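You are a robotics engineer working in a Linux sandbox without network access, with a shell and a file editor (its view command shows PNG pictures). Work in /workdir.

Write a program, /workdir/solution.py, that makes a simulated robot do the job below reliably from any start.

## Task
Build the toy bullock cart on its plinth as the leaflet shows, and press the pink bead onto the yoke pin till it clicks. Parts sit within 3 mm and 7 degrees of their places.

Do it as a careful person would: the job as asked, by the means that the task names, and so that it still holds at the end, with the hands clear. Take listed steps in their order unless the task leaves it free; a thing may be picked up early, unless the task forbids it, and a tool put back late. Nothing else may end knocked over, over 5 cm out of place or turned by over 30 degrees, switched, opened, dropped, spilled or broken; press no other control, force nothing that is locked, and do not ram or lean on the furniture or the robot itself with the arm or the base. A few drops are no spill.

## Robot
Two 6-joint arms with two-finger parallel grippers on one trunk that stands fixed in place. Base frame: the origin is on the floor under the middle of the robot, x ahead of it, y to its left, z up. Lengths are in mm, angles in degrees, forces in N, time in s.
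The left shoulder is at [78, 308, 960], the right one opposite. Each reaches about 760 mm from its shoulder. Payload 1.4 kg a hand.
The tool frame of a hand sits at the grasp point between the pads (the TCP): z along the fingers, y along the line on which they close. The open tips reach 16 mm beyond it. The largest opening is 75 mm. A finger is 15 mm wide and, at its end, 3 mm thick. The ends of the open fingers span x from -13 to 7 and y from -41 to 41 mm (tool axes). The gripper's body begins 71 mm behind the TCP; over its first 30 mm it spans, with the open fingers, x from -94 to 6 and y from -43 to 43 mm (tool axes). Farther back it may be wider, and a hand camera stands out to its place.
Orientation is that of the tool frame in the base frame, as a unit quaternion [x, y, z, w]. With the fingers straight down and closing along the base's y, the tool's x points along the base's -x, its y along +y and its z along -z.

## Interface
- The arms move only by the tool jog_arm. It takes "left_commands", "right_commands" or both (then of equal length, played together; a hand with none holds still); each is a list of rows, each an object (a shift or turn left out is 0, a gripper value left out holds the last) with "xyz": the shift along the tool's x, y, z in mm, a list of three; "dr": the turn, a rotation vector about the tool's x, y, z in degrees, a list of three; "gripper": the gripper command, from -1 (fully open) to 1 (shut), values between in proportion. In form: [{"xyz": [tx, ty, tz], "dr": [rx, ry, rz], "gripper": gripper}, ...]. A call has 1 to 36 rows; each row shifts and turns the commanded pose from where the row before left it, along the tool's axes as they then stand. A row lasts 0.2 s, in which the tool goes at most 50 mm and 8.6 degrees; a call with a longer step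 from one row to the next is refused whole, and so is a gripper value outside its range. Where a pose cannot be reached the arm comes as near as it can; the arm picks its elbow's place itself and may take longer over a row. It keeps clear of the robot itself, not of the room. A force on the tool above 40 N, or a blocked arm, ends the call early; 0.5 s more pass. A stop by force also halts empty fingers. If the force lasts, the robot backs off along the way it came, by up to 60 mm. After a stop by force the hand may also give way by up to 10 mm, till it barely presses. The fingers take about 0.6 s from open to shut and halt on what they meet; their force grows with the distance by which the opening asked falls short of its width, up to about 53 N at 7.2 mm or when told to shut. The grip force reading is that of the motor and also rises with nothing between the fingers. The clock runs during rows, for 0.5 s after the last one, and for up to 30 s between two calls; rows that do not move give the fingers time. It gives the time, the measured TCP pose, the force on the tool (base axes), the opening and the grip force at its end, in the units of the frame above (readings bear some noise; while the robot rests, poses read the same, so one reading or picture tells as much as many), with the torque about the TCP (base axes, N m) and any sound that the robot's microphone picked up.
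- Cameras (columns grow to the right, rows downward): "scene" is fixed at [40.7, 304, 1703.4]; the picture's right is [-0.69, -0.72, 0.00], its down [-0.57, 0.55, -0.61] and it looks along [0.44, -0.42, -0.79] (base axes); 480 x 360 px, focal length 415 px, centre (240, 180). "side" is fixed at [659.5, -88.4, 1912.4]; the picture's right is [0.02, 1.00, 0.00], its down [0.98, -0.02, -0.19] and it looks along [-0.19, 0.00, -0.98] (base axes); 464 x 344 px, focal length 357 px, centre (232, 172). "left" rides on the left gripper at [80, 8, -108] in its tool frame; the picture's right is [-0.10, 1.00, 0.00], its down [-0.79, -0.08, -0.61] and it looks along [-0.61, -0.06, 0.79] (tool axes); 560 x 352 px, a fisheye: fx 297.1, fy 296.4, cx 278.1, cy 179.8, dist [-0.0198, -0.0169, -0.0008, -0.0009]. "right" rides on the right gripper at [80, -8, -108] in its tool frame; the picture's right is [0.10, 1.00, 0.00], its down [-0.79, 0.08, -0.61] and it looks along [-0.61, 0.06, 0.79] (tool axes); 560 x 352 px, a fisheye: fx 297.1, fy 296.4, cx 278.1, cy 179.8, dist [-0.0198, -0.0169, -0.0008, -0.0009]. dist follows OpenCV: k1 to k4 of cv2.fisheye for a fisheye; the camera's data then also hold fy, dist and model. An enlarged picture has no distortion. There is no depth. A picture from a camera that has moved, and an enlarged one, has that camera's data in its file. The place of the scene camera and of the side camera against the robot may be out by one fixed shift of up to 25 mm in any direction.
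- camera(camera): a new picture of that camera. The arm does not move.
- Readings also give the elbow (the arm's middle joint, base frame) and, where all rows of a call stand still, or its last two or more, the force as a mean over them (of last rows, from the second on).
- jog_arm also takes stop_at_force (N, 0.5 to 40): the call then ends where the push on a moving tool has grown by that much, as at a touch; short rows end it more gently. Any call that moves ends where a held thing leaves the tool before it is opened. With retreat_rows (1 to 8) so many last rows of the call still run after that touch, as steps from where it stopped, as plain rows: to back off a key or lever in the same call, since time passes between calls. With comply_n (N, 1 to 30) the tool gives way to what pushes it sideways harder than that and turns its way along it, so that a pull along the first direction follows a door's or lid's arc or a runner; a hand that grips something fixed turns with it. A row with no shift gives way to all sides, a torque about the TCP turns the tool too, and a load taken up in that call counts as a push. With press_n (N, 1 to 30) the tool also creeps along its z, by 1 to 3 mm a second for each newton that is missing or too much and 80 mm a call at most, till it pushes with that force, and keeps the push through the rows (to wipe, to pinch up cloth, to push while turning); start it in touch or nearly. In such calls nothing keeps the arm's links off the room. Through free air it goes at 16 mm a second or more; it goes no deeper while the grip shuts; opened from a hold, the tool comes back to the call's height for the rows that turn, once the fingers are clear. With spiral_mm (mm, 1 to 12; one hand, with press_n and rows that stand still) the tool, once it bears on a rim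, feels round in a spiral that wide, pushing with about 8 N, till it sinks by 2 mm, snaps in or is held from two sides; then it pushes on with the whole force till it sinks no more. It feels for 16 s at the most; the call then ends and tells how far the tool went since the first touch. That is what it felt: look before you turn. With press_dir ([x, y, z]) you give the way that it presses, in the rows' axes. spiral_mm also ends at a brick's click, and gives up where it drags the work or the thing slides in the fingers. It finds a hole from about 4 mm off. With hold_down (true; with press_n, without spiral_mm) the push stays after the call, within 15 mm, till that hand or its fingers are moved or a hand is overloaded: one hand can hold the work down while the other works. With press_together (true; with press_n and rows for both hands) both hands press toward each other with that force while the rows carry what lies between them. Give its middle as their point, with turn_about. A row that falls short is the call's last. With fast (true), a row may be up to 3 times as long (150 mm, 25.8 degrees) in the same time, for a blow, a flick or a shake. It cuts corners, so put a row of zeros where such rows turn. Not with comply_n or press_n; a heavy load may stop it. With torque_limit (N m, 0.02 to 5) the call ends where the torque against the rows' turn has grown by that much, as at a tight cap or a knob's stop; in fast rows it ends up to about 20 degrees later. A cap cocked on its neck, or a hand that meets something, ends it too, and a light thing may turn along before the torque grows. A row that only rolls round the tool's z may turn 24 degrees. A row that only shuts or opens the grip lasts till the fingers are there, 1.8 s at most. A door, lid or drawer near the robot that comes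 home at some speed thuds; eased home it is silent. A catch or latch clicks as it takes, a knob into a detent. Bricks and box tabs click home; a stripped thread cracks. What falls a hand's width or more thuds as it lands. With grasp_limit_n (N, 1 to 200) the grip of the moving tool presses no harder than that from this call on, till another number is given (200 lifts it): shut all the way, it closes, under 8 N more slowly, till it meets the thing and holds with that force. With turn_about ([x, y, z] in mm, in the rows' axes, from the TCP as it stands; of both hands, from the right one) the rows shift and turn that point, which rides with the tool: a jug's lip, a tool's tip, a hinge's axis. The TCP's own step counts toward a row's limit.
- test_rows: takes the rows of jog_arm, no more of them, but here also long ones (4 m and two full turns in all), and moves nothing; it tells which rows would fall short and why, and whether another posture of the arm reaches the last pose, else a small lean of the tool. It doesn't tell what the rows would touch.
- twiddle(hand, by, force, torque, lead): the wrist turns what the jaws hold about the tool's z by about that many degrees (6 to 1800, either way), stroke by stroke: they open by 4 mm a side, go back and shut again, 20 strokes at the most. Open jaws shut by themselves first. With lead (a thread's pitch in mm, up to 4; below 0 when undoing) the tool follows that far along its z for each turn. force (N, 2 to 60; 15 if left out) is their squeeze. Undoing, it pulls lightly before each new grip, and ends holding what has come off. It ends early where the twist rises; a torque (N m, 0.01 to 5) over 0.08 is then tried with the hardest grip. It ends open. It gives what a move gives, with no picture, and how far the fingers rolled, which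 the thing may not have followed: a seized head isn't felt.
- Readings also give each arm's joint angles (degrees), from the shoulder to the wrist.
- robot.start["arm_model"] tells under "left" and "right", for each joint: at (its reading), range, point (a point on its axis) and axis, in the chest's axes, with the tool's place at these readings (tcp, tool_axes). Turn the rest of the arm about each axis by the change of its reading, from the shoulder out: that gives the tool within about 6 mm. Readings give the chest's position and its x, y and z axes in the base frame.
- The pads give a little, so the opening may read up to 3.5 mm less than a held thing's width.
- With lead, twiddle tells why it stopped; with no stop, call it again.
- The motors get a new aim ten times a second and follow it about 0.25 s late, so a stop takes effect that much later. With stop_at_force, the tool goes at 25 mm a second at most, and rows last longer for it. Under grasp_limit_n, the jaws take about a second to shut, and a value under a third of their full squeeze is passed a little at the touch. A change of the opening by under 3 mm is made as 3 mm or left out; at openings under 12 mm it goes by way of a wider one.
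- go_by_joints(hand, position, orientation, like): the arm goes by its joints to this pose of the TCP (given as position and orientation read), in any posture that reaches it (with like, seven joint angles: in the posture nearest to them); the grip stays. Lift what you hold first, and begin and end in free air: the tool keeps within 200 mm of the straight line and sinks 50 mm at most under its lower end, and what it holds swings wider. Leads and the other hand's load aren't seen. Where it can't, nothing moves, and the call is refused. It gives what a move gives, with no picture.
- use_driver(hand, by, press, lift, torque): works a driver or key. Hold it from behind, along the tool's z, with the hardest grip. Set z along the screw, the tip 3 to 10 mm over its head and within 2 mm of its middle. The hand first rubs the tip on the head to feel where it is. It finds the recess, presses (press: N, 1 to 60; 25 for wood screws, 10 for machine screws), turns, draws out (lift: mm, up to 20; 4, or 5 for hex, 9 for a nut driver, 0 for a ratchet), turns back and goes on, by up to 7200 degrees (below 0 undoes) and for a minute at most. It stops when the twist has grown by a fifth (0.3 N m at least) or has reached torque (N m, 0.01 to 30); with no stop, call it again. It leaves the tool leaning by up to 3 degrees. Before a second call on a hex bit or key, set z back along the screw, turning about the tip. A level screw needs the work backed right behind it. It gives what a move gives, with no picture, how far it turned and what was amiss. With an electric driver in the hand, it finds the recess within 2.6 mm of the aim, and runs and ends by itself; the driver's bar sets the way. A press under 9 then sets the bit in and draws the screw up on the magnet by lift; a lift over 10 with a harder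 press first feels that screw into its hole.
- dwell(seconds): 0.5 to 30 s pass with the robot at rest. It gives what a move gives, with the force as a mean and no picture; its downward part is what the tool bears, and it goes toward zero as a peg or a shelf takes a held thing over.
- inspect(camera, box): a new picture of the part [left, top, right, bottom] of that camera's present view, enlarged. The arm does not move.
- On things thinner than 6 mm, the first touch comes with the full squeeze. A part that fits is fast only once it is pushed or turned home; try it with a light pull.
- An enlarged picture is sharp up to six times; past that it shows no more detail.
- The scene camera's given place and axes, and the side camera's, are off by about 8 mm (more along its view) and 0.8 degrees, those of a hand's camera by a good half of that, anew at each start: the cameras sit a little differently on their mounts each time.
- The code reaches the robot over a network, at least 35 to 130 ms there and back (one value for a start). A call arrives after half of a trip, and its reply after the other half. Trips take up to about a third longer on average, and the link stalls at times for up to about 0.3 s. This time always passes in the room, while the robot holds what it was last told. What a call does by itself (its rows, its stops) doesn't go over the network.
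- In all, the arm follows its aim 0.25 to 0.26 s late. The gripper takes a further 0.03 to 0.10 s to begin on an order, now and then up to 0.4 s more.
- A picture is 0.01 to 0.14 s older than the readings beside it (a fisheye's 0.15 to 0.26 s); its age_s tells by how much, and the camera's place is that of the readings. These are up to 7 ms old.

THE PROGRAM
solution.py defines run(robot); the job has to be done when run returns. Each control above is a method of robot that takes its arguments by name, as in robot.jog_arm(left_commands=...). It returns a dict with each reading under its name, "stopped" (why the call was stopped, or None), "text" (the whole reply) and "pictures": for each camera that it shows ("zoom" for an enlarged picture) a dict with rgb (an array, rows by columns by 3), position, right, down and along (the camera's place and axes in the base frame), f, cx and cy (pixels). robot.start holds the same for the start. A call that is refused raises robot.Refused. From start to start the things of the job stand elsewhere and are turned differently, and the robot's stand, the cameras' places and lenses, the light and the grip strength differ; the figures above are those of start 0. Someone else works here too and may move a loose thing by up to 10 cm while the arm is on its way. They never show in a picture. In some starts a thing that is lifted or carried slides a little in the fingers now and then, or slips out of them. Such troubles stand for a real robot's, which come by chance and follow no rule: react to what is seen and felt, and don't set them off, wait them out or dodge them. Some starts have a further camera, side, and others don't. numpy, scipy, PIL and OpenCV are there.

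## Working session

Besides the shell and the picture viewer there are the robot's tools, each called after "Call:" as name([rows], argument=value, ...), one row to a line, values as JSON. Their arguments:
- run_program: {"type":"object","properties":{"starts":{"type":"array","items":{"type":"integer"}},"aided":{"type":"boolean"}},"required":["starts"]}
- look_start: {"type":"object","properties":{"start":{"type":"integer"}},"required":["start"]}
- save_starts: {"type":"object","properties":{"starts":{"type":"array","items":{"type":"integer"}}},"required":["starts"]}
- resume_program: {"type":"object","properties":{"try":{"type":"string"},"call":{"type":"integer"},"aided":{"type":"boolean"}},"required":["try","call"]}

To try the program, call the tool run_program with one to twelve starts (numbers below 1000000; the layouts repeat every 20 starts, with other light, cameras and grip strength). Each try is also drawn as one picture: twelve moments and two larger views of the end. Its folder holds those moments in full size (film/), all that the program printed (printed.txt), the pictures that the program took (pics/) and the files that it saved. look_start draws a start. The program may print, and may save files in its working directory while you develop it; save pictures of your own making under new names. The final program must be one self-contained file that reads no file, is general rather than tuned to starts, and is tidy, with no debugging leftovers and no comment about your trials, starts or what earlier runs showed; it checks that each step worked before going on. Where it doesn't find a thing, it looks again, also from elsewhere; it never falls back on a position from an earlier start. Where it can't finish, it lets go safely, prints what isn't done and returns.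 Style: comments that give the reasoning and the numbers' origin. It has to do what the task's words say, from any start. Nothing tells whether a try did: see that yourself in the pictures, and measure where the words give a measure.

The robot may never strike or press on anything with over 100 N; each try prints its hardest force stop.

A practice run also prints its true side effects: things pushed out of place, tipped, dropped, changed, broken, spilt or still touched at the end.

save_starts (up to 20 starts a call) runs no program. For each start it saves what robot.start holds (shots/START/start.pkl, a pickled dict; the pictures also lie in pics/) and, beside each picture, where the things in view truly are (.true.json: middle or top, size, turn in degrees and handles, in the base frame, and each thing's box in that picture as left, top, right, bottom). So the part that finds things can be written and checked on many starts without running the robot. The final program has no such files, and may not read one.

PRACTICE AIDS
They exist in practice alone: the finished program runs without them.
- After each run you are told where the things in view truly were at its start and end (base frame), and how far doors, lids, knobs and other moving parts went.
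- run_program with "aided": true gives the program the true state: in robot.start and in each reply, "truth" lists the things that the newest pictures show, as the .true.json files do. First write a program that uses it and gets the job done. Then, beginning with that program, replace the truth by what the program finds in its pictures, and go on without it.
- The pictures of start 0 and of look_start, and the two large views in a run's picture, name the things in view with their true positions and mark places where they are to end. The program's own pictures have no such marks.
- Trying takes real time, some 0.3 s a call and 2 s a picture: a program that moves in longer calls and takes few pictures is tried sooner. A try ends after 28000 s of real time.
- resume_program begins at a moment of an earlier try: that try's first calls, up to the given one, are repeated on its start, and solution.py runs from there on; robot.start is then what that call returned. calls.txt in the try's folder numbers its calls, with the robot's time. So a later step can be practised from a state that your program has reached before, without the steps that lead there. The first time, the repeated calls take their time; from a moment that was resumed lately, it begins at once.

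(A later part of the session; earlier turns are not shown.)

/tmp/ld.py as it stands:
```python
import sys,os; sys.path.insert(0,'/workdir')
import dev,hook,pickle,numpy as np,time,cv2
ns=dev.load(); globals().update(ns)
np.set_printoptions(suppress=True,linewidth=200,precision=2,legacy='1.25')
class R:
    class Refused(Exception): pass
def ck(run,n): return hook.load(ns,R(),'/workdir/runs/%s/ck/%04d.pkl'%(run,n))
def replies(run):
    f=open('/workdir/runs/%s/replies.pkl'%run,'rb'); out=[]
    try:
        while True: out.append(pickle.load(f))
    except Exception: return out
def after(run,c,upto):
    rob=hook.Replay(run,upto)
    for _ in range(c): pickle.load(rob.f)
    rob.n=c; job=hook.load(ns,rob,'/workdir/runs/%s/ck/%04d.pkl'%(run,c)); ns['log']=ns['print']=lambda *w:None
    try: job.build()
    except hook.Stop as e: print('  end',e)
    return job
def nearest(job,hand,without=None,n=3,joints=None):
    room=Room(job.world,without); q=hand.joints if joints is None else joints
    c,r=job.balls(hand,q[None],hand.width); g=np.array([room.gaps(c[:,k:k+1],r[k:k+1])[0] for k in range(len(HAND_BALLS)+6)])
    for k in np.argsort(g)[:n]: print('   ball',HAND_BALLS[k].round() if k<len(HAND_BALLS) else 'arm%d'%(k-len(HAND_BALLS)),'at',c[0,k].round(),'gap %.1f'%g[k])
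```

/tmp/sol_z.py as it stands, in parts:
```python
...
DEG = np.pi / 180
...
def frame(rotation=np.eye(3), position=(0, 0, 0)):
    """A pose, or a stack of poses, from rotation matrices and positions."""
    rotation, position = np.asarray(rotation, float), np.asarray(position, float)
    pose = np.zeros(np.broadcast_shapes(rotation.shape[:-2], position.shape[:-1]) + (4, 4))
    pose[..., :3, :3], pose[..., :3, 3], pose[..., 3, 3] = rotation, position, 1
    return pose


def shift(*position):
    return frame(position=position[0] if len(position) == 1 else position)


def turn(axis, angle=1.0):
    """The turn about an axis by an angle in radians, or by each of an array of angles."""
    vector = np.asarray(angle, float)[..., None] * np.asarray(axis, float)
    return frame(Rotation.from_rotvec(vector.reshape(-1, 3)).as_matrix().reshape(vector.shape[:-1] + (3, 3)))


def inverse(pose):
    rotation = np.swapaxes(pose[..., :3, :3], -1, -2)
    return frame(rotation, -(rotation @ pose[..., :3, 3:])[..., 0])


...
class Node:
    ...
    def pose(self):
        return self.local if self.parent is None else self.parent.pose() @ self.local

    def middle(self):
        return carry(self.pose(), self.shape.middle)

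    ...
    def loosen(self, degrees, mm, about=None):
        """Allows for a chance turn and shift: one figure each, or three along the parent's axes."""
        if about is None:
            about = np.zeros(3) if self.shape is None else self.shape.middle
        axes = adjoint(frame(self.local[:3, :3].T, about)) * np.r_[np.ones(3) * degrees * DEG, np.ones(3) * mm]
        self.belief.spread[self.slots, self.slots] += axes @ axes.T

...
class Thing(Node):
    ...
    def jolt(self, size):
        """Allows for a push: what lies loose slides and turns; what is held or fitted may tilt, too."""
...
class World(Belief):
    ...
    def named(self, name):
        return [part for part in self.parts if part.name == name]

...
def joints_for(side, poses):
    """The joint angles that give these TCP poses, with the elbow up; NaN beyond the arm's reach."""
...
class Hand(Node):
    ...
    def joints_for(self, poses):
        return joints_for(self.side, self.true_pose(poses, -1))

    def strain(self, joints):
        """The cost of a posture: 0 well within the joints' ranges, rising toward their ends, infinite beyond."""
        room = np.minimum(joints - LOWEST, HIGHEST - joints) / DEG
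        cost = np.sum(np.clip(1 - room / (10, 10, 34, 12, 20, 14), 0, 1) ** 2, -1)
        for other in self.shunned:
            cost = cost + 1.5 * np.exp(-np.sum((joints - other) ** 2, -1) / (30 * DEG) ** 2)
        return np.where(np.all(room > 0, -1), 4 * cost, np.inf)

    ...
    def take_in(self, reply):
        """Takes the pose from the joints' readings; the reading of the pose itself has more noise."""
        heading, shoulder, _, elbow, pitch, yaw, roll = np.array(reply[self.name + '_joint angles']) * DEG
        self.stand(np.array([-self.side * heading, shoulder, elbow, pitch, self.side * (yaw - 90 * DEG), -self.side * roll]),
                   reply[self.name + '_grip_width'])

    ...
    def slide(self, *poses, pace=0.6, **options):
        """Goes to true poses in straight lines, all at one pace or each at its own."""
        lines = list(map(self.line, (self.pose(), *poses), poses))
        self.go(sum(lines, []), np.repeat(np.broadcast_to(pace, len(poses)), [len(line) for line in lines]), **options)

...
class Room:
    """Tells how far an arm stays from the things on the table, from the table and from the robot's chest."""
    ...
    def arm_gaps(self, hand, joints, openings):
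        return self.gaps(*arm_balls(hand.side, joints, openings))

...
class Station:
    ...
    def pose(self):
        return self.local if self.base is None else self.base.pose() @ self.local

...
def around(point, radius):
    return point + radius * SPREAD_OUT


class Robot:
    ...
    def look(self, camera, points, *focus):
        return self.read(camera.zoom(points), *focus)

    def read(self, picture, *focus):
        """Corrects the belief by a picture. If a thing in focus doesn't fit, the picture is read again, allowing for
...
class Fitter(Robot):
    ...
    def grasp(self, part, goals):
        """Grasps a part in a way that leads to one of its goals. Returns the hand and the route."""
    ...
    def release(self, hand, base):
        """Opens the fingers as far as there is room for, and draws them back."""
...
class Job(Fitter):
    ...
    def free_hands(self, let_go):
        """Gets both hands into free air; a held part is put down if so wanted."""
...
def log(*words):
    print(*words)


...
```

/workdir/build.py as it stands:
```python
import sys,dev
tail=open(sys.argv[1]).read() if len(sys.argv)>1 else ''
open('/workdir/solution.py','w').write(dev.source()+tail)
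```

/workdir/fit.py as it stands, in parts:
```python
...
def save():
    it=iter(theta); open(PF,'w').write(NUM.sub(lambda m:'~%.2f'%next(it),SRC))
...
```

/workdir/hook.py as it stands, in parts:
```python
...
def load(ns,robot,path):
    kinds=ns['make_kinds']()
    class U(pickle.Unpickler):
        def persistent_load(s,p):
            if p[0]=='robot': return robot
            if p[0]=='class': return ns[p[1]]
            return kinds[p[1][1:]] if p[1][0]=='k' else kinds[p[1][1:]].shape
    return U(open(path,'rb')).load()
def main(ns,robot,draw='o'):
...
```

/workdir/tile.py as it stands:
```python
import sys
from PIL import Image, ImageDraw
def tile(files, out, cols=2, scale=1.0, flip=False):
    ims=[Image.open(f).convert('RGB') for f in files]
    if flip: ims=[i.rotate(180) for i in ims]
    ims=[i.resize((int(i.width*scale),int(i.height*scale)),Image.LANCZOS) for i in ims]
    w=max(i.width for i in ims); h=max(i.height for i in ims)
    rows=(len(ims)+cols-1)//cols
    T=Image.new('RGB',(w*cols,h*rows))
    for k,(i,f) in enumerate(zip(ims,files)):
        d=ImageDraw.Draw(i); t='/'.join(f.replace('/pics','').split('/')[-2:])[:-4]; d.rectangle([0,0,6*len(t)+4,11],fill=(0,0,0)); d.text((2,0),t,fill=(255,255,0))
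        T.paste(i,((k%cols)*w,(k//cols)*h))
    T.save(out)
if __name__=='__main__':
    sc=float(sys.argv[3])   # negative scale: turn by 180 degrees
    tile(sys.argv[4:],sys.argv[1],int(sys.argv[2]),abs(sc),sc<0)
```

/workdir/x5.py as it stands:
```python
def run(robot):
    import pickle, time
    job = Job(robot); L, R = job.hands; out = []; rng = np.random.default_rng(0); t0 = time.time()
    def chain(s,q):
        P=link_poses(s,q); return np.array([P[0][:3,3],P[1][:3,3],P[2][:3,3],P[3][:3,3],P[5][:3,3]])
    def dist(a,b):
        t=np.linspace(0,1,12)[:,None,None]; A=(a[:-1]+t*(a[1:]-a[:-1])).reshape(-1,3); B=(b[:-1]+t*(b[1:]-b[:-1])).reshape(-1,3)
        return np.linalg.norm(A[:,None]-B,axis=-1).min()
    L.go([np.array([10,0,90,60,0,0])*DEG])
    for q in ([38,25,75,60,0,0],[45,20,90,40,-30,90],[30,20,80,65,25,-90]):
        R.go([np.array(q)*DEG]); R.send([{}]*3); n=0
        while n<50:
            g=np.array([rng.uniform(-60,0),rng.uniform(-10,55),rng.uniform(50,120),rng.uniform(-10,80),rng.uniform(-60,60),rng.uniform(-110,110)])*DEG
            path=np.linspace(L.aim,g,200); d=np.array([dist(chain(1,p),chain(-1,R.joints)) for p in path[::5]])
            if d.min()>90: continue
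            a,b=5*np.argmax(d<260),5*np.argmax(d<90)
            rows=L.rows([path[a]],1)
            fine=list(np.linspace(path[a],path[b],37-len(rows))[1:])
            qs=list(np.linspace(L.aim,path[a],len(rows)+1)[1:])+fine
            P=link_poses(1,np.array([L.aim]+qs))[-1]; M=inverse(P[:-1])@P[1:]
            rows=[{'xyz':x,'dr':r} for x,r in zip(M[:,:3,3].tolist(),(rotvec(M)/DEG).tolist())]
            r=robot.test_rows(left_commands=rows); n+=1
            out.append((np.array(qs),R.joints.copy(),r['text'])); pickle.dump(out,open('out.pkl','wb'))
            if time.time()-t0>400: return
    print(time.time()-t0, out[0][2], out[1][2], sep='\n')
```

```bash
cd /workdir && ls runs/035_start63/film; python - <<'E'
from PIL import Image
import glob
fs=sorted(glob.glob('/workdir/runs/035_start63/film/*.png'))
a=Image.open(fs[-1]); b=Image.open(fs[-2]); print(a.size)
W=Image.new('RGB',(1500,560))
W.paste(a.crop((130,140,480,330)).resize((1050,570),Image.LANCZOS),(0,0))
o=sorted(glob.glob('/workdir/runs/035_start63/o/*.jpg'))[-1]; print(o)
W.paste(Image.open(o).resize((450,450)),(1050,0)); W.save('/workdir/v/t.png')
E
tail -22 runs/035_start63/log.txt | cut -c1-250
```

```text
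00_0s.png
01_94s.png
02_120s.png
03_186s.png
04_266s.png
05_377s.png
06_470s.png
07_651s.png
08_903s.png
09_1176s.png
10_1326s.png
11_1482s.png
(640, 400)
/workdir/runs/035_start63/o/0822.jpg
[802 1429/2022]    tightness [0.0]
[802 1429/2022] pick bead right cost 3.8 direct w 15.1 at [ 508. -164.  844.] z [ 0.26  0.18 -0.95] grasp [ 2.  3. 20.] q [ 16.  47.  69.  49.   7. -20.]
[802 1429/2022]    opening 12.000000000000004 [ 0.05 -0.51 -0.74 -0.82]
[805 1444/2038]     look right j0 bead 0.78
[807 1447/2042]     look right j0 bead 0.79
[807 1447/2042]       trim [[-3.9, 0.6, -8.8]] [ 0.    0.    1.99 -1.58  0.57  0.  ] False
[808 1449/2044]       trim [[-0.4, 0.8, -3.0]] [ 0.    0.    0.71 -0.84  0.32  0.  ] False
[809 1450/2046]       trim [[-0.2, -0.1, -1.3]] [0. 0. 0. 0. 0. 0.] True
[810 1450/2047]     look right j0 bead 0.78
[810 1450/2047]       trim [[0.3, -1.2, -1.4]] [ 0.    0.    0.33 -0.4  -0.41  0.  ] False
[811 1452/2049]       trim [[-0.6, 0.9, -1.0]] [0. 0. 0. 0. 0. 0.] True
[811 1452/2049]   grasp error [0.3 1.1 0.9] [-0.5  1.   0.5]
[812 1453/2053]   width 13.7
[812 1453/2053] fit bead at [ 511. -162.  822.] z [ 0.27  0.2  -0.94] q [ 16.  43.  74.  46.   6. -20.]
[813 1455/2059]    pressed 11 [[-1.29, 0.23, -1.07]] True
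[814 1456/2063]    pressed 14 [[-2.3, 0.87, -1.8]] False
[818 1460/2074]     look right j0 bed 0.77 bead 0.82
[818 1460/2074]    miss [[0.06, -0.01, 0.23]] was [[0.0, 0.0, 0.8]] [-0.2 -0.5 -1.7] sd [18.99  0.84  3.84]
[818 1460/2074] CHECKPOINT 818 19
[820 1465/2084]     look right j0 bed 0.71 wheel 0.66 wheel 0.64 stake 0.71 stake 0.71 stake 0.63 stake 0.65 stake 0.67 rail 0.78 rail 0.79 yoke 0.72 plint 0.57 bullo 0.70 bullo 0.69 drive 0.80 churn 0.75 bead 0.84 linch 0.73 stake 0.77
[822 1472/2093]     look left j0 plint 0.63 linch 0.75
[824 1482/2106] DONE
```

View /workdir/v/t.png

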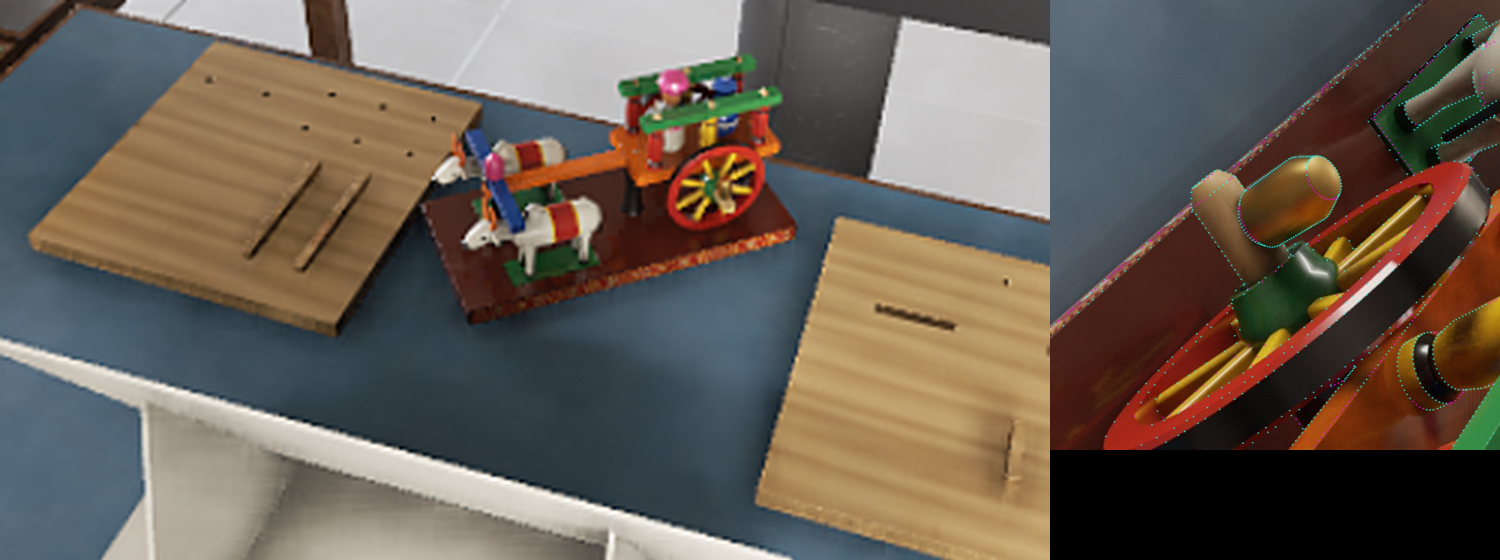

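```bash
cd /workdir && cat hook.py | sed -n 1,140p
```

```text
"""dev hook: appended to the built solution; records replies, draws pictures, logs"""
import sys,os,time,pickle,numpy as np,cv2
sys.path.insert(0,'/workdir')
import dev
LOG=[]
class Stop(BaseException): pass
class Rec:
    def __init__(s,robot): s.robot=robot; s.start=robot.start; s.Refused=robot.Refused; s.n=0; s.t=0; s.t0=time.time(); s.limit=9000; s.f=open('replies.pkl','wb'); pickle.dump(('start',{},robot.start),s.f)
    def __getattr__(s,name):
        def call(**k):
            if time.time()-s.t0>s.limit: raise Stop('time')
            r=getattr(s.robot,name)(**k); s.n+=1; s.t=r.get('t',s.t); pickle.dump((name,k,r),s.f); s.f.flush(); s.last=r; return r
        return call
class Replay:
    class Refused(Exception): pass
    def __init__(s,run,upto=10**9): s.f=open('/workdir/runs/%s/replies.pkl'%run,'rb'); s.start=pickle.load(s.f)[2]; s.n=0; s.t=0; s.upto=upto
    def __getattr__(s,name):
        def call(**k):
            if s.n>=s.upto: raise Stop
            n,k0,r=pickle.load(s.f); s.n+=1; s.t=r.get('t',s.t); s.last=r
            if n!=name: raise Stop('diverged at %d: %s vs %s'%(s.n,n,name))
            return r
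        return call
def install(ns,robot,draw='o'):
    t0=time.time(); np.set_printoptions(suppress=True,linewidth=200,legacy='1.25')
    LOG[:]=[open('log.txt','w')]
    def log(*w):
        print('[%d %.0f/%.0f]'%(robot.n,robot.t,time.time()-t0),*w,flush=True,file=LOG[0])
        if w and w[0]=='TROUBLE': print(robot.n,*w[1:])
    ns['log']=log; ns['print']=lambda *w:None
    if draw: os.makedirs(draw,exist_ok=True)
    look=ns['Robot'].read
    def look2(self,picture,*focus):
        p=look(self,picture,*focus); camera=p.camera
        if draw:
            p.raw=robot.last['pictures']['zoom']['rgb']
            im=dev.overlay(self.world,p,scale=1.5,flip=camera.hand is not None,edges=getattr(p,'edges',[]))
            cv2.imwrite('%s/%04d.jpg'%(draw,robot.n),im[...,::-1],[1,88])
        log('    look',camera.name,'j%d'%p.jolt,' '.join('%s %.2f'%(t.name.split()[-1][:5],v) for t,v in p.support.items() if t in focus or v<.45 and t.name!='finger'))
        return p
    ns['Robot'].read=look2
    find=ns['World'].find
    def find2(self,thing,odds,allowed,*a):
        del ns['DEBUG'][:]; r=find(self,thing,odds,allowed,*a); b=sorted(ns['DEBUG'],key=lambda d:-d[3])[:2]
        log('    find',thing.name,r,(thing.middle().round(),thing.pose()[:3,2].round(2)) if r else '',['%.0f %.2f %.0f'%d[1:4] for d in b]); return r
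    ns['World'].find=find2
    return log


import io,types,traceback,json,glob
def dump(ns,job,path):
    class P(pickle.Pickler):
        def persistent_id(s,o):
            if isinstance(o,(Rec,Replay)): return ('robot',)
            if isinstance(o,type) and ns.get(o.__name__) is o and o.__module__==ns['Job'].__module__: return ('class',o.__name__)
            for k,v in named.items():
                if o is v: return ('obj',k)
        def reducer_override(s,o):
            if type(o).__module__==ns['Job'].__module__ and ns.get(type(o).__name__) is type(o):
                return (blank,(type(o),),o.__dict__)
            return NotImplemented
    w=job.world; named={}
    for k,v in w.kinds.items(): named['k'+k]=v; named['s'+k]=v.shape
    ids={id(v):k for k,v in named.items()}
    def pid(s,o):
        if isinstance(o,(Rec,Replay)): return ('robot',)
        if isinstance(o,type) and ns.get(o.__name__) is o and o.__module__==ns['Job'].__module__: return ('class',o.__name__)
        if id(o) in ids: return ('obj',ids[id(o)])
    P.persistent_id=pid
    P(open(path,'wb')).dump(job)
def blank(c): return object.__new__(c)
def load(ns,robot,path):
    kinds=ns['make_kinds']()
    class U(pickle.Unpickler):
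        def persistent_load(s,p):
            if p[0]=='robot': return robot
            if p[0]=='class': return ns[p[1]]
            return kinds[p[1][1:]] if p[1][0]=='k' else kinds[p[1][1:]].shape
    return U(open(path,'rb')).load()
def main(ns,robot,draw='o'):
    robot=Rec(robot); log=install(ns,robot,draw); os.makedirs('ck',exist_ok=True); job=None
    t=robot.start.get('t',0)
    if t>0:   # resumed: take the checkpoint with this robot time
        for f in sorted(glob.glob('/workdir/runs/*/ck/*.json'),reverse=True):
            c=json.load(open(f))
            if c['start']==os.getcwd().split('start')[-1] and abs(c['t']-t)<0.06:
                job=load(ns,robot,f[:-5]+'.pkl'); robot.n=c['n']; robot.t=t; log('resumed',f); break
        else: print('no checkpoint for t',t); return
    def checkpoint(job):
        dump(ns,job,'ck/%04d.pkl'%robot.n); json.dump(dict(t=robot.t,n=robot.n,start=os.getcwd().split('start')[-1]),open('ck/%04d.json'%robot.n,'w')); log('CHECKPOINT',robot.n,len(job.fitted))
    ns['checkpoint']=checkpoint
    job=job or ns['Job'](robot)
    try: ns.get('experiment',ns['Job'].build)(job); end='DONE'
    except (Exception,Stop) as e: traceback.print_exc(file=LOG[0]); end='FAILED %r'%e
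    log(end); print(end,'fitted',len(job.fitted),'calls',robot.n,'t %.0f'%robot.t)
```

```bash
cd /workdir && cat > x8.py <<'E'


def experiment(job):
    import json
    plan = json.load(open('/workdir/plan8.json'))
    world, hand = job.world, job.hands[0]
    pin = [p for p in world.named('linchpin') if p.middle()[2] > 758][0]
    tray = world.left_tray
    choose = job.choose_grasp

    def truth(tag):
        before = hand.joints
        picture = job.look(hand.camera, np.vstack([around(hand.pose()[:3, 3], 70)]), pin, tray)
        last = hand.robot.last
        things = last.get('truth') or []
        things = things.get('things', things) if isinstance(things, dict) else things
        log('@', tag, [(t['centre'], t['tilt'], t['yaw'], t.get('foot_top_z')) for t in things if 'linch' in t['name'] and t['centre'][1] > 150],
            'lag', ((hand.aim - hand.joints) / DEG).round(1), 'w', hand.width, 'z', hand.pose()[:3, 2].round(2), 'tcp', hand.pose()[:3, 3].round(1),
            'tray up', tray.pose()[:3, 2].round(3), tray.pose()[:3, 3].round(1))

    for axis, angles in plan['tries']:
        try:
            way = tray.pose()[:3, :3] @ np.array(axis, float)

            def custom(part, goals):
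                route, _, width, _ = choose(part, goals)
                tools = np.array([frame(np.c_[np.cross(s * way, -Z), s * way, -Z], part.pose()[:3, 3] + 19.5 * Z) for s in (1, -1)])
                return route, hand, width, inverse(part.pose()) @ tools[np.argmin(hand.strain(hand.joints_for(tools)) + 0.1 * abs(hand.joints_for(tools)[:, 5]))]
            job.choose_grasp = custom
            pin.grips = []
            job.grasp(pin, dict(job.steps)['linchpin'])
            start, foot = hand.pose(), pin.pose()[:3, 3]
            truth('grasped')
            for angle, up in angles:
                pivot = foot + 5 * np.sign(angle) * way
                goal = shift(pivot + up * Z) @ turn(np.cross(Z, way), angle * DEG) @ shift(-pivot) @ start
                hand.slide(goal, pace=0.3, free=False)
                pin.loosen(8, 2); tray.jolt(2)
                truth('tilt %s %d up %d' % (axis, angle, up))
            job.release(hand, None)
            pin.checked = False
            truth('released')
        except Trouble as trouble:
            log('TROUBLE', trouble)
            truth('trouble')
            job.free_hands(False)
            pin.checked = False


def run(robot):
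    import sys; sys.path.insert(0,'/workdir'); import hook
    hook.main(globals(),robot)
E
echo '{"tries":[[[0,-1,0],[[10,3],[20,3],[30,3],[40,3],[40,12],[20,12],[0,12],[-15,12],[0,12],[0,0]]],[[-1,0,0],[[10,3],[20,3],[30,3],[40,3],[40,12],[20,12],[0,12],[0,0]]]]}' > plan8.json; python build.py x8.py; python - <<'E'
exec(open('/tmp/ld.py').read())
job=ck('035_start81',270); w=job.world; hand=job.hands[0]; tray=w.left_tray
for p in w.named('linchpin')+w.named('bead'): print(p.name,p.middle(),p.pose()[:3,3],(inverse(tray.pose())@p.pose())[:3,3],p.parent)
pin=[p for p in w.named('linchpin') if p.middle()[2]>758][0]
for axis in ([0,-1,0],[-1,0,0]):
  way=tray.pose()[:3,:3]@np.array(axis,float); foot=pin.pose()[:3,3]
  for s in (1,-1):
    t=frame(np.c_[np.cross(s*way,-Z),s*way,-Z],foot+19.5*Z)
    for a in (-15,0,20,40):
        pv=foot+5*way; g=shift(pv)@turn(np.cross(Z,way),a*DEG)@shift(-pv)@t; q=hand.joints_for(g)
        print(axis,s,a,(q/DEG).round(),hand.strain(q).round(1),Room(w,pin).arm_gaps(hand,np.nan_to_num(q)[None],[11]).round(1))
E
```

```text
linchpin [544.53 117.34 754.75] [544.45 117.28 751.14] [ -13.21 -175.93   -4.06] None
linchpin [453.72 196.1  761.84] [453.95 196.07 758.23] [-98.52 -91.52   2.73] None
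bead [420.1  120.76 747.67] [418.27 130.11 747.36] [-138.32 -155.12   -7.87] None
[0, -1, 0] 1 -15 [-12.  30. 118.  25. -13. 165.] inf [7.8]
[0, -1, 0] 1 0 [-19.  32. 112.  33.   2. 158.] inf [10.6]
[0, -1, 0] 1 20 [-28.  41.  99.  48.  20. 147.] inf [10.1]
[0, -1, 0] 1 40 [-35.  56.  81.  69.  33. 134.] inf [-3.2]
[0, -1, 0] -1 -15 [ -9.  44.  91.  39. -13. -12.] 0.0 [7.8]
[0, -1, 0] -1 0 [-15.  46.  85.  46.   2. -18.] 0.0 [10.7]
[0, -1, 0] -1 20 [-23.  55.  70.  60.  20. -27.] 0.0 [10.1]
[0, -1, 0] -1 40 [-29.  73.  44.  85.  36. -39.] 6.2 [3.7]
[-1, 0, 0] 1 -15 [  -9.   50.   81.   61.   -1. -102.] 0.0 [8.1]
[-1, 0, 0] 1 0 [ -11.   36.  103.   37.    2. -103.] 0.1 [10.7]
[-1, 0, 0] 1 20 [ -13.   25.  128.    4.    7. -104.] 0.2 [10.3]
[-1, 0, 0] 1 40 [ -17.   26.  148.  -36.   14. -103.] 1.1 [5.2]
[-1, 0, 0] -1 -15 [-20.  56.  70.  66.  -3.  68.] 0.0 [8.1]
[-1, 0, 0] -1 0 [-23.  42.  94.  42.   2.  65.] 0.0 [10.6]
[-1, 0, 0] -1 20 [-27.  31. 118.  10.  12.  63.] 0.0 [10.3]
[-1, 0, 0] -1 40 [-32.  31. 137. -25.  24.  64.] 0.1 [9.3]
```

Call:
resume_program(try="035_start81", call=270, aided=true)

```text
start 81: the program ran to its end; ended at 499 s after 0 calls; force stops 0; side effects: none; picture: runs/036_start81/film.png
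truly, at the start (base frame, mm): cart plinth middle [547.0, -51.0, 777.0], turned -168.0 degrees; brass linchpin middle [442.0, 191.0, 761.0], turned -16.0 degrees; cart side rail middle [550.0, -269.0, 768.0], turned -85.0 degrees; cart wheel middle [492.0, 226.0, 785.0], turned -86.0 degrees; cart wheel middle [484.0, 351.0, 785.0], turned -86.0 degrees; brass linchpin middle [537.0, 113.0, 755.0], turned -44.0 degrees; cart side rail middle [595.0, -265.0, 768.0], turned -85.0 degrees; red cart stake middle [446.0, -286.0, 777.0], turned 95.0 degrees; wooden bullock middle [702.0, -401.0, 798.0], turned -39.0 degrees; yellow cart stake middle [442.0, -236.0, 777.0], turned 95.0 degrees; red cart stake middle [450.0, -336.0, 777.0], turned 95.0 degrees; red cart stake middle [491.0, -232.0, 777.0], turned 95.0 degrees; cart bed middle [603.0, 296.0, 782.0], turned -86.0 degrees; yellow cart stake middle [500.0, -331.0, 777.0], turned 95.0 degrees; red cart stake middle [496.0, -282.0, 777.0], turned 95.0 degrees; toy milk churn middle [349.0, -358.0, 752.0], turned 55.0 degrees
truly, at the end (base frame, mm): cart plinth middle [415.0, -64.0, 777.0], turned -85.0 degrees; brass linchpin middle [443.0, 192.0, 760.0], turned -14.0 degrees; cart side rail middle [550.0, -269.0, 768.0], turned -85.0 degrees; cart wheel middle [449.0, 11.0, 799.0], turned 95.0 degrees; cart wheel middle [367.0, 3.0, 799.0], turned 96.0 degrees; brass linchpin middle [537.0, 113.0, 755.0], turned -44.0 degrees; cart side rail middle [595.0, -265.0, 768.0], turned -85.0 degrees; red cart stake middle [446.0, -286.0, 777.0], turned 95.0 degrees; wooden bullock middle [460.0, -140.0, 792.0], turned -84.0 degrees; yellow cart stake middle [442.0, -236.0, 777.0], turned 95.0 degrees; red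 cart stake middle [450.0, -336.0, 777.0], turned 95.0 degrees; red cart stake middle [491.0, -232.0, 777.0], turned 95.0 degrees; cart bed middle [413.0, -49.0, 812.0], turned -85.0 degrees; yellow cart stake middle [500.0, -331.0, 777.0], turned 95.0 degrees; red cart stake middle [496.0, -282.0, 777.0], turned 95.0 degrees; toy milk churn middle [349.0, -358.0, 752.0], turned 55.0 degrees
no checkpoint for t 498.9
```

```bash
cd /workdir && cat runs/035_start81/ck/0270.json; sed -i "s/abs(c\['t'\]-t)<0.06/abs(c['t']-t)<1.5/" hook.py; python - <<'E'
import re
s=open('/workdir/hook.py').read()
s=s.replace("robot.t=t; log('resumed',f); break","robot.t=t; log('resumed',f,[(h.joints*57.3).round(1) for h in job.hands]); [h.take_in(robot.start) for h in job.hands]; log([(h.joints*57.3).round(1) for h in job.hands]); break")
open('/workdir/hook.py','w').write(s)
E
```

```text
{"t": 498.1, "n": 270, "start": "81"}
```

Call:
resume_program(try="035_start81", call=270, aided=true)

```text
start 81: the program ran to its end; ended at 546 s after 33 calls; force stops 0; side effects: none; picture: runs/037_start81/film.png
truly, at the start (base frame, mm): cart plinth middle [547.0, -51.0, 777.0], turned -168.0 degrees; brass linchpin middle [442.0, 191.0, 761.0], turned -16.0 degrees; cart side rail middle [550.0, -269.0, 768.0], turned -85.0 degrees; cart wheel middle [492.0, 226.0, 785.0], turned -86.0 degrees; cart wheel middle [484.0, 351.0, 785.0], turned -86.0 degrees; brass linchpin middle [537.0, 113.0, 755.0], turned -44.0 degrees; cart side rail middle [595.0, -265.0, 768.0], turned -85.0 degrees; red cart stake middle [446.0, -286.0, 777.0], turned 95.0 degrees; wooden bullock middle [702.0, -401.0, 798.0], turned -39.0 degrees; yellow cart stake middle [442.0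, -236.0, 777.0], turned 95.0 degrees; red cart stake middle [450.0, -336.0, 777.0], turned 95.0 degrees; red cart stake middle [491.0, -232.0, 777.0], turned 95.0 degrees; cart bed middle [603.0, 296.0, 782.0], turned -86.0 degrees; yellow cart stake middle [500.0, -331.0, 777.0], turned 95.0 degrees; red cart stake middle [496.0, -282.0, 777.0], turned 95.0 degrees; toy milk churn middle [349.0, -358.0, 752.0], turned 55.0 degrees
truly, at the end (base frame, mm): cart plinth middle [415.0, -64.0, 777.0], turned -85.0 degrees; brass linchpin middle [441.0, 157.0, 761.0], turned 0.0 degrees; cart side rail middle [550.0, -269.0, 768.0], turned -85.0 degrees; cart wheel middle [449.0, 11.0, 799.0], turned 95.0 degrees; cart wheel middle [367.0, 3.0, 799.0], turned 96.0 degrees; brass linchpin middle [537.0, 113.0, 755.0], turned -44.0 degrees; cart side rail middle [595.0, -265.0, 768.0], turned -85.0 degrees; red cart stake middle [446.0, -286.0, 777.0], turned 95.0 degrees; wooden bullock middle [460.0, -140.0, 792.0], turned -84.0 degrees; yellow cart stake middle [442.0, -236.0, 777.0], turned 95.0 degrees; red cart stake middle [450.0, -336.0, 777.0], turned 95.0 degrees; red cart stake middle [491.0, -232.0, 777.0], turned 95.0 degrees; cart bed middle [413.0, -49.0, 812.0], turned -85.0 degrees; yellow cart stake middle [500.0, -331.0, 777.0], turned 95.0 degrees; red cart stake middle [496.0, -282.0, 777.0], turned 95.0 degrees; toy milk churn middle [349.0, -358.0, 752.0], turned 55.0 degrees
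284 the linchpin slipped out of the left hand
302 the linchpin slipped out of the left hand
DONE fitted 5 calls 303 t 546
```

```bash
cd /workdir; grep -v "trim\| led " runs/037_start81/log.txt | cut -c1-260
```

```text
[270 499/0] resumed /workdir/runs/035_start81/ck/0270.json [array([-27.4,  24.9, 100.2,  26. , -29.9,  52.8]), array([ 13.8,  39.5,  64.9,  62.3,  38.1, -29.1])]
[270 499/0] [array([-27.4,  24.9, 100.2,  26.3, -29.9,  52.8]), array([ 13.8,  39.5,  64.9,  62.2,  38.1, -29.1])]
[270 499/1]    tightness [0.3]
[270 499/1] pick linchpin left cost 2.6 direct w 11.8 at [454. 196. 778.] z [ 0. -0. -1.] grasp [ 1.  0. 19.] q [-15.  46.  85.  46.   2. -18.]
[270 499/1]    opening 11.999999999999996 [ 0.09 -0.05 -0.12 -0.2 ]
[272 504/8]     look left j0 linch 0.80
[274 507/12]     look left j0 linch 0.82
[278 511/17]     look left j0 linch 0.81
[278 511/17]   grasp error [-0.8 -1.5 -0.4] [ 0.4 -0.1  0.1]
[279 513/19]   width 11.2
[280 513/21]     look left j0 tray 0.83 linch 0.83
[280 513/21] @ grasped [([444.0, 192.0, 760.0], 4, -15.0, [745.0, 776.0])] lag [ 0.   0.   0.   0.3  0.2 -0.4] w 11.2 z [-0.01  0.   -1.  ] tcp [450.6 197.5 776.9] tray up [ 0.    -0.004  1.   ] [546.7 294.  755.9]
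[282 515/26]     look left j0 tray 0.85 linch 0.74
[282 515/26] @ tilt [0, -1, 0] 10 up 3 [([442.0, 180.0, 761.0], 11, -11.0, [744.0, 777.0])] lag [-0.1  0.6 -0.6  1.7  4.3 -0.9] w 11.5 z [-0.    0.13 -0.99] tcp [450.1 183.7 773.7] tray up [ 0.001 -0.003  1.   ] [538.  288.9 755.9]
[284 519/32] TROUBLE the linchpin slipped out of the left hand
[285 519/34]     look left j3 tray 0.72 linch 0.71
[285 519/34] @ trouble [([435.0, 173.0, 761.0], 11, -3.0, [744.0, 777.0])] lag [0. 0. 0. 0. 0. 0.] w 0.0 z [ 0.01  0.31 -0.95] tcp [458.2 195.5 784.7] tray up [ 0.001 -0.003  1.   ] [536.7 288.9 755.9]
[289 526/45]     look left j0 
[289 526/46]     find linchpin True (array([448., 185., 765.]), array([-0.04, -0.05,  1.  ])) ['330 0.80 60', '326 0.62 28']
[289 526/47]    tightness [0.0]
[289 526/47] pick linchpin left cost 2.3 direct w 11.8 at [448. 185. 780.] z [ 0.  0. -1.] grasp [ 1.  1. 19.] q [-24.  43.  92.  44.  -1.  57.]
[289 526/47]    opening 11.999999999999996 [ 0.19 -0.43 -0.67 -0.75]
[291 531/53]     look left j0 plint 0.18 linch 0.83
[293 534/57]     look left j0 plint 0.00 linch 0.70
[294 536/59]   grasp error [0.3 0.3 0.8] [-0.6  0.6 -1.1]
[295 537/61]   width 10.5
[296 537/63]     look left j0 tray 0.74 linch 0.75
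[296 537/63] @ grasped [([435.0, 174.0, 761.0], 3, -3.0, [745.0, 776.0])] lag [ 0.   0.   0.   0.  -0.1  0. ] w 10.5 z [ 0.02 -0.05 -1.  ] tcp [448.7 190.  780.9] tray up [ 0.001 -0.003  1.   ] [536.7 288.6 756. ]
[298 539/68]     look left j0 tray 0.83 linch 0.73
[298 539/68] @ tilt [-1, 0, 0] 10 up 3 [([432.0, 171.0, 760.0], 3, -4.0, [744.0, 776.0])] lag [-0.3 -1.2  0.9 -1.4  1.5 -1.1] w 10.5 z [ 0.15  0.02 -0.99] tcp [441.6 181.7 784.4] tray up [ 0.001 -0.003  1.   ] [525.  284.9 756. ]
[300 542/75]     look left j0 tray 0.78 linch 0.62
[300 542/75] @ tilt [-1, 0, 0] 20 up 3 [([436.0, 169.0, 761.0], 18, -6.0, [744.0, 778.0])] lag [ 0.2 -0.4  0.6 -1.4  1.1 -0.2] w 11.2 z [ 0.35  0.03 -0.94] tcp [438.8 180.9 786.7] tray up [ 0.001 -0.003  1.   ] [522.6 284.7 756. ]
[302 546/80] TROUBLE the linchpin slipped out of the left hand
[303 546/83]     look left j1 tray 0.82 linch 0.06
[303 546/83] @ trouble [([441.0, 157.0, 761.0], 17, 1.0, [744.0, 778.0])] lag [0. 0. 0. 0. 0. 0.] w 0.0 z [ 0.46  0.01 -0.89] tcp [437.5 194.  777.6] tray up [ 0.001 -0.003  1.   ] [521.  284.8 756. ]
[303 546/83] DONE
```

```bash
cd /workdir && python tile.py v/t.png 4 0.48 runs/037_start81/o/0280.jpg runs/037_start81/o/0282.jpg runs/037_start81/o/0285.jpg runs/037_start81/o/0289.jpg runs/037_start81/o/0296.jpg runs/037_start81/o/0298.jpg runs/037_start81/o/0300.jpg runs/037_start81/o/0303.jpg; python - <<'E'
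exec(open('/tmp/ld.py').read())
R=replies('037_start81')
for k,(n,a,r) in enumerate(R):
    if n=='jog_arm' or n=='dwell': print(k+270,n,len(a.get('left_commands',[])),'t %.1f'%r['t'],np.array(r['left_joint angles'])[[0,1,3,4,5,6]],np.array(r['left_ft_force']),np.array(r['left_moment']),r['left_grip_width'],r['left_finger_force'],r['stopped'])
E
```

```text
271 jog_arm 15 t 503.6 [15.4 41.5 80.7 53.9 91.7 17.6] [-6.2  0.2  0.9] [-0.08 -0.05 -0.07] 38.1 0.2 None
273 jog_arm 12 t 506.9 [15.  47.8 83.3 47.  91.2 16.5] [ 0.2 -0.5  2. ] [0.03 0.01 0.05] 38.1 0.1 None
275 jog_arm 4 t 508.5 [15.1 47.7 84.1 46.8 91.5 16.5] [-0.7 -0.1 -0.7] [ 0.02 -0.04 -0.02] 38.1 0.1 None
276 jog_arm 4 t 509.9 [15.2 48.  84.  47.  91.9 16.5] [-3.4  1.4 -0.7] [ 0.07 -0.05  0.03] 38.1 0.0 None
277 jog_arm 3 t 511.1 [15.2 48.  84.  47.7 91.9 15.9] [-2.4  0.  -0.8] [0.05 0.02 0.01] 38.1 0.1 None
279 jog_arm 3 t 512.8 [15.2 48.  84.  47.4 91.7 15.5] [-2.2 -0.9 -0.3] [ 0.04 -0.04 -0.16] 11.2 58.0 None
281 jog_arm 8 t 515.4 [19.5 51.2 78.8 52.3 98.4 20.1] [-6.9  4.1  0. ] [-0.25 -0.13 -0.36] 11.5 56.0 None
283 jog_arm 10 t 518.2 [ 21.3  54.2  72.8  59.  105.9  23.4] [ 0.   0.6 -0.1] [-0.02 -0.04 -0.01] 0.0 44.0 stopped in row 7 (left hand): the held thing left the tool; the commanded pose is now the measured one
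284 dwell 0 t 519.4 [ 21.3  54.2  72.8  59.  105.9  23.4] [-0.3  0.8  0.1] [ 0.04 -0.02  0.02] 0.0 44.6 None
286 jog_arm 3 t 521.6 [ 21.3  54.2  72.8  59.  105.9  23.4] [ 1.6 -1.3  0.1] [-0.03 -0.02 -0.02] 13.0 0.1 None
287 jog_arm 7 t 523.6 [ 22.8  52.7  66.1  68.5 105.9  24.9] [-0.6  0.5 -2. ] [-0.03 -0.07 -0.05] 13.0 0.1 None
288 jog_arm 4 t 526.2 [ 22.9  50.5  70.9  62.  100.   15.9] [ 7.  -3.7 -1.1] [0.06 0.   0.03] 74.7 0.2 None
290 jog_arm 11 t 531.0 [ 24.1  38.7  88.3  52.4  89.4 -57.2] [ 3.3 -1.2 -1. ] [0.07 0.04 0.07] 37.8 0.0 None
292 jog_arm 9 t 533.8 [ 25.   40.7  94.9  41.2  91.  -58.1] [-0.1  0.   1.5] [-0.02  0.07  0.03] 37.8 0.0 None
294 jog_arm 4 t 535.5 [ 25.   41.2  94.8  41.3  91.  -59.2] [ 0.6  1.  -1.2] [-0.01 -0.05 -0.03] 37.8 0.0 None
295 jog_arm 3 t 536.9 [ 25.   41.2  94.8  41.3  91.1 -59.2] [-0.9  1.2 -0.4] [-0.01  0.    0.01] 10.5 59.3 None
297 jog_arm 7 t 539.3 [ 28.6  36.5 104.   30.7  97.6 -57.2] [ 5.3 -2.9  0.1] [-0.01  0.27 -0.12] 10.5 59.3 None
299 jog_arm 8 t 541.9 [ 31.2  30.7 117.3  13.2 103.8 -58.2] [ 2.9  0.2 -2.1] [ 0.05  0.29 -0.06] 11.2 58.2 None
301 jog_arm 8 t 544.4 [ 32.4  29.9 123.    3.5 108.3 -57.6] [ 0.6 -0.4  0.5] [ 0.03  0.   -0.05] 0.0 45.2 stopped in row 5 (left hand): the held thing left the tool; the commanded pose is now the measured one
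302 dwell 0 t 545.6 [ 32.4  29.9 123.    3.5 108.3 -57.6] [ 0.   0.3 -0.3] [-0.01  0.04  0.02] 0.0 45.9 None
```

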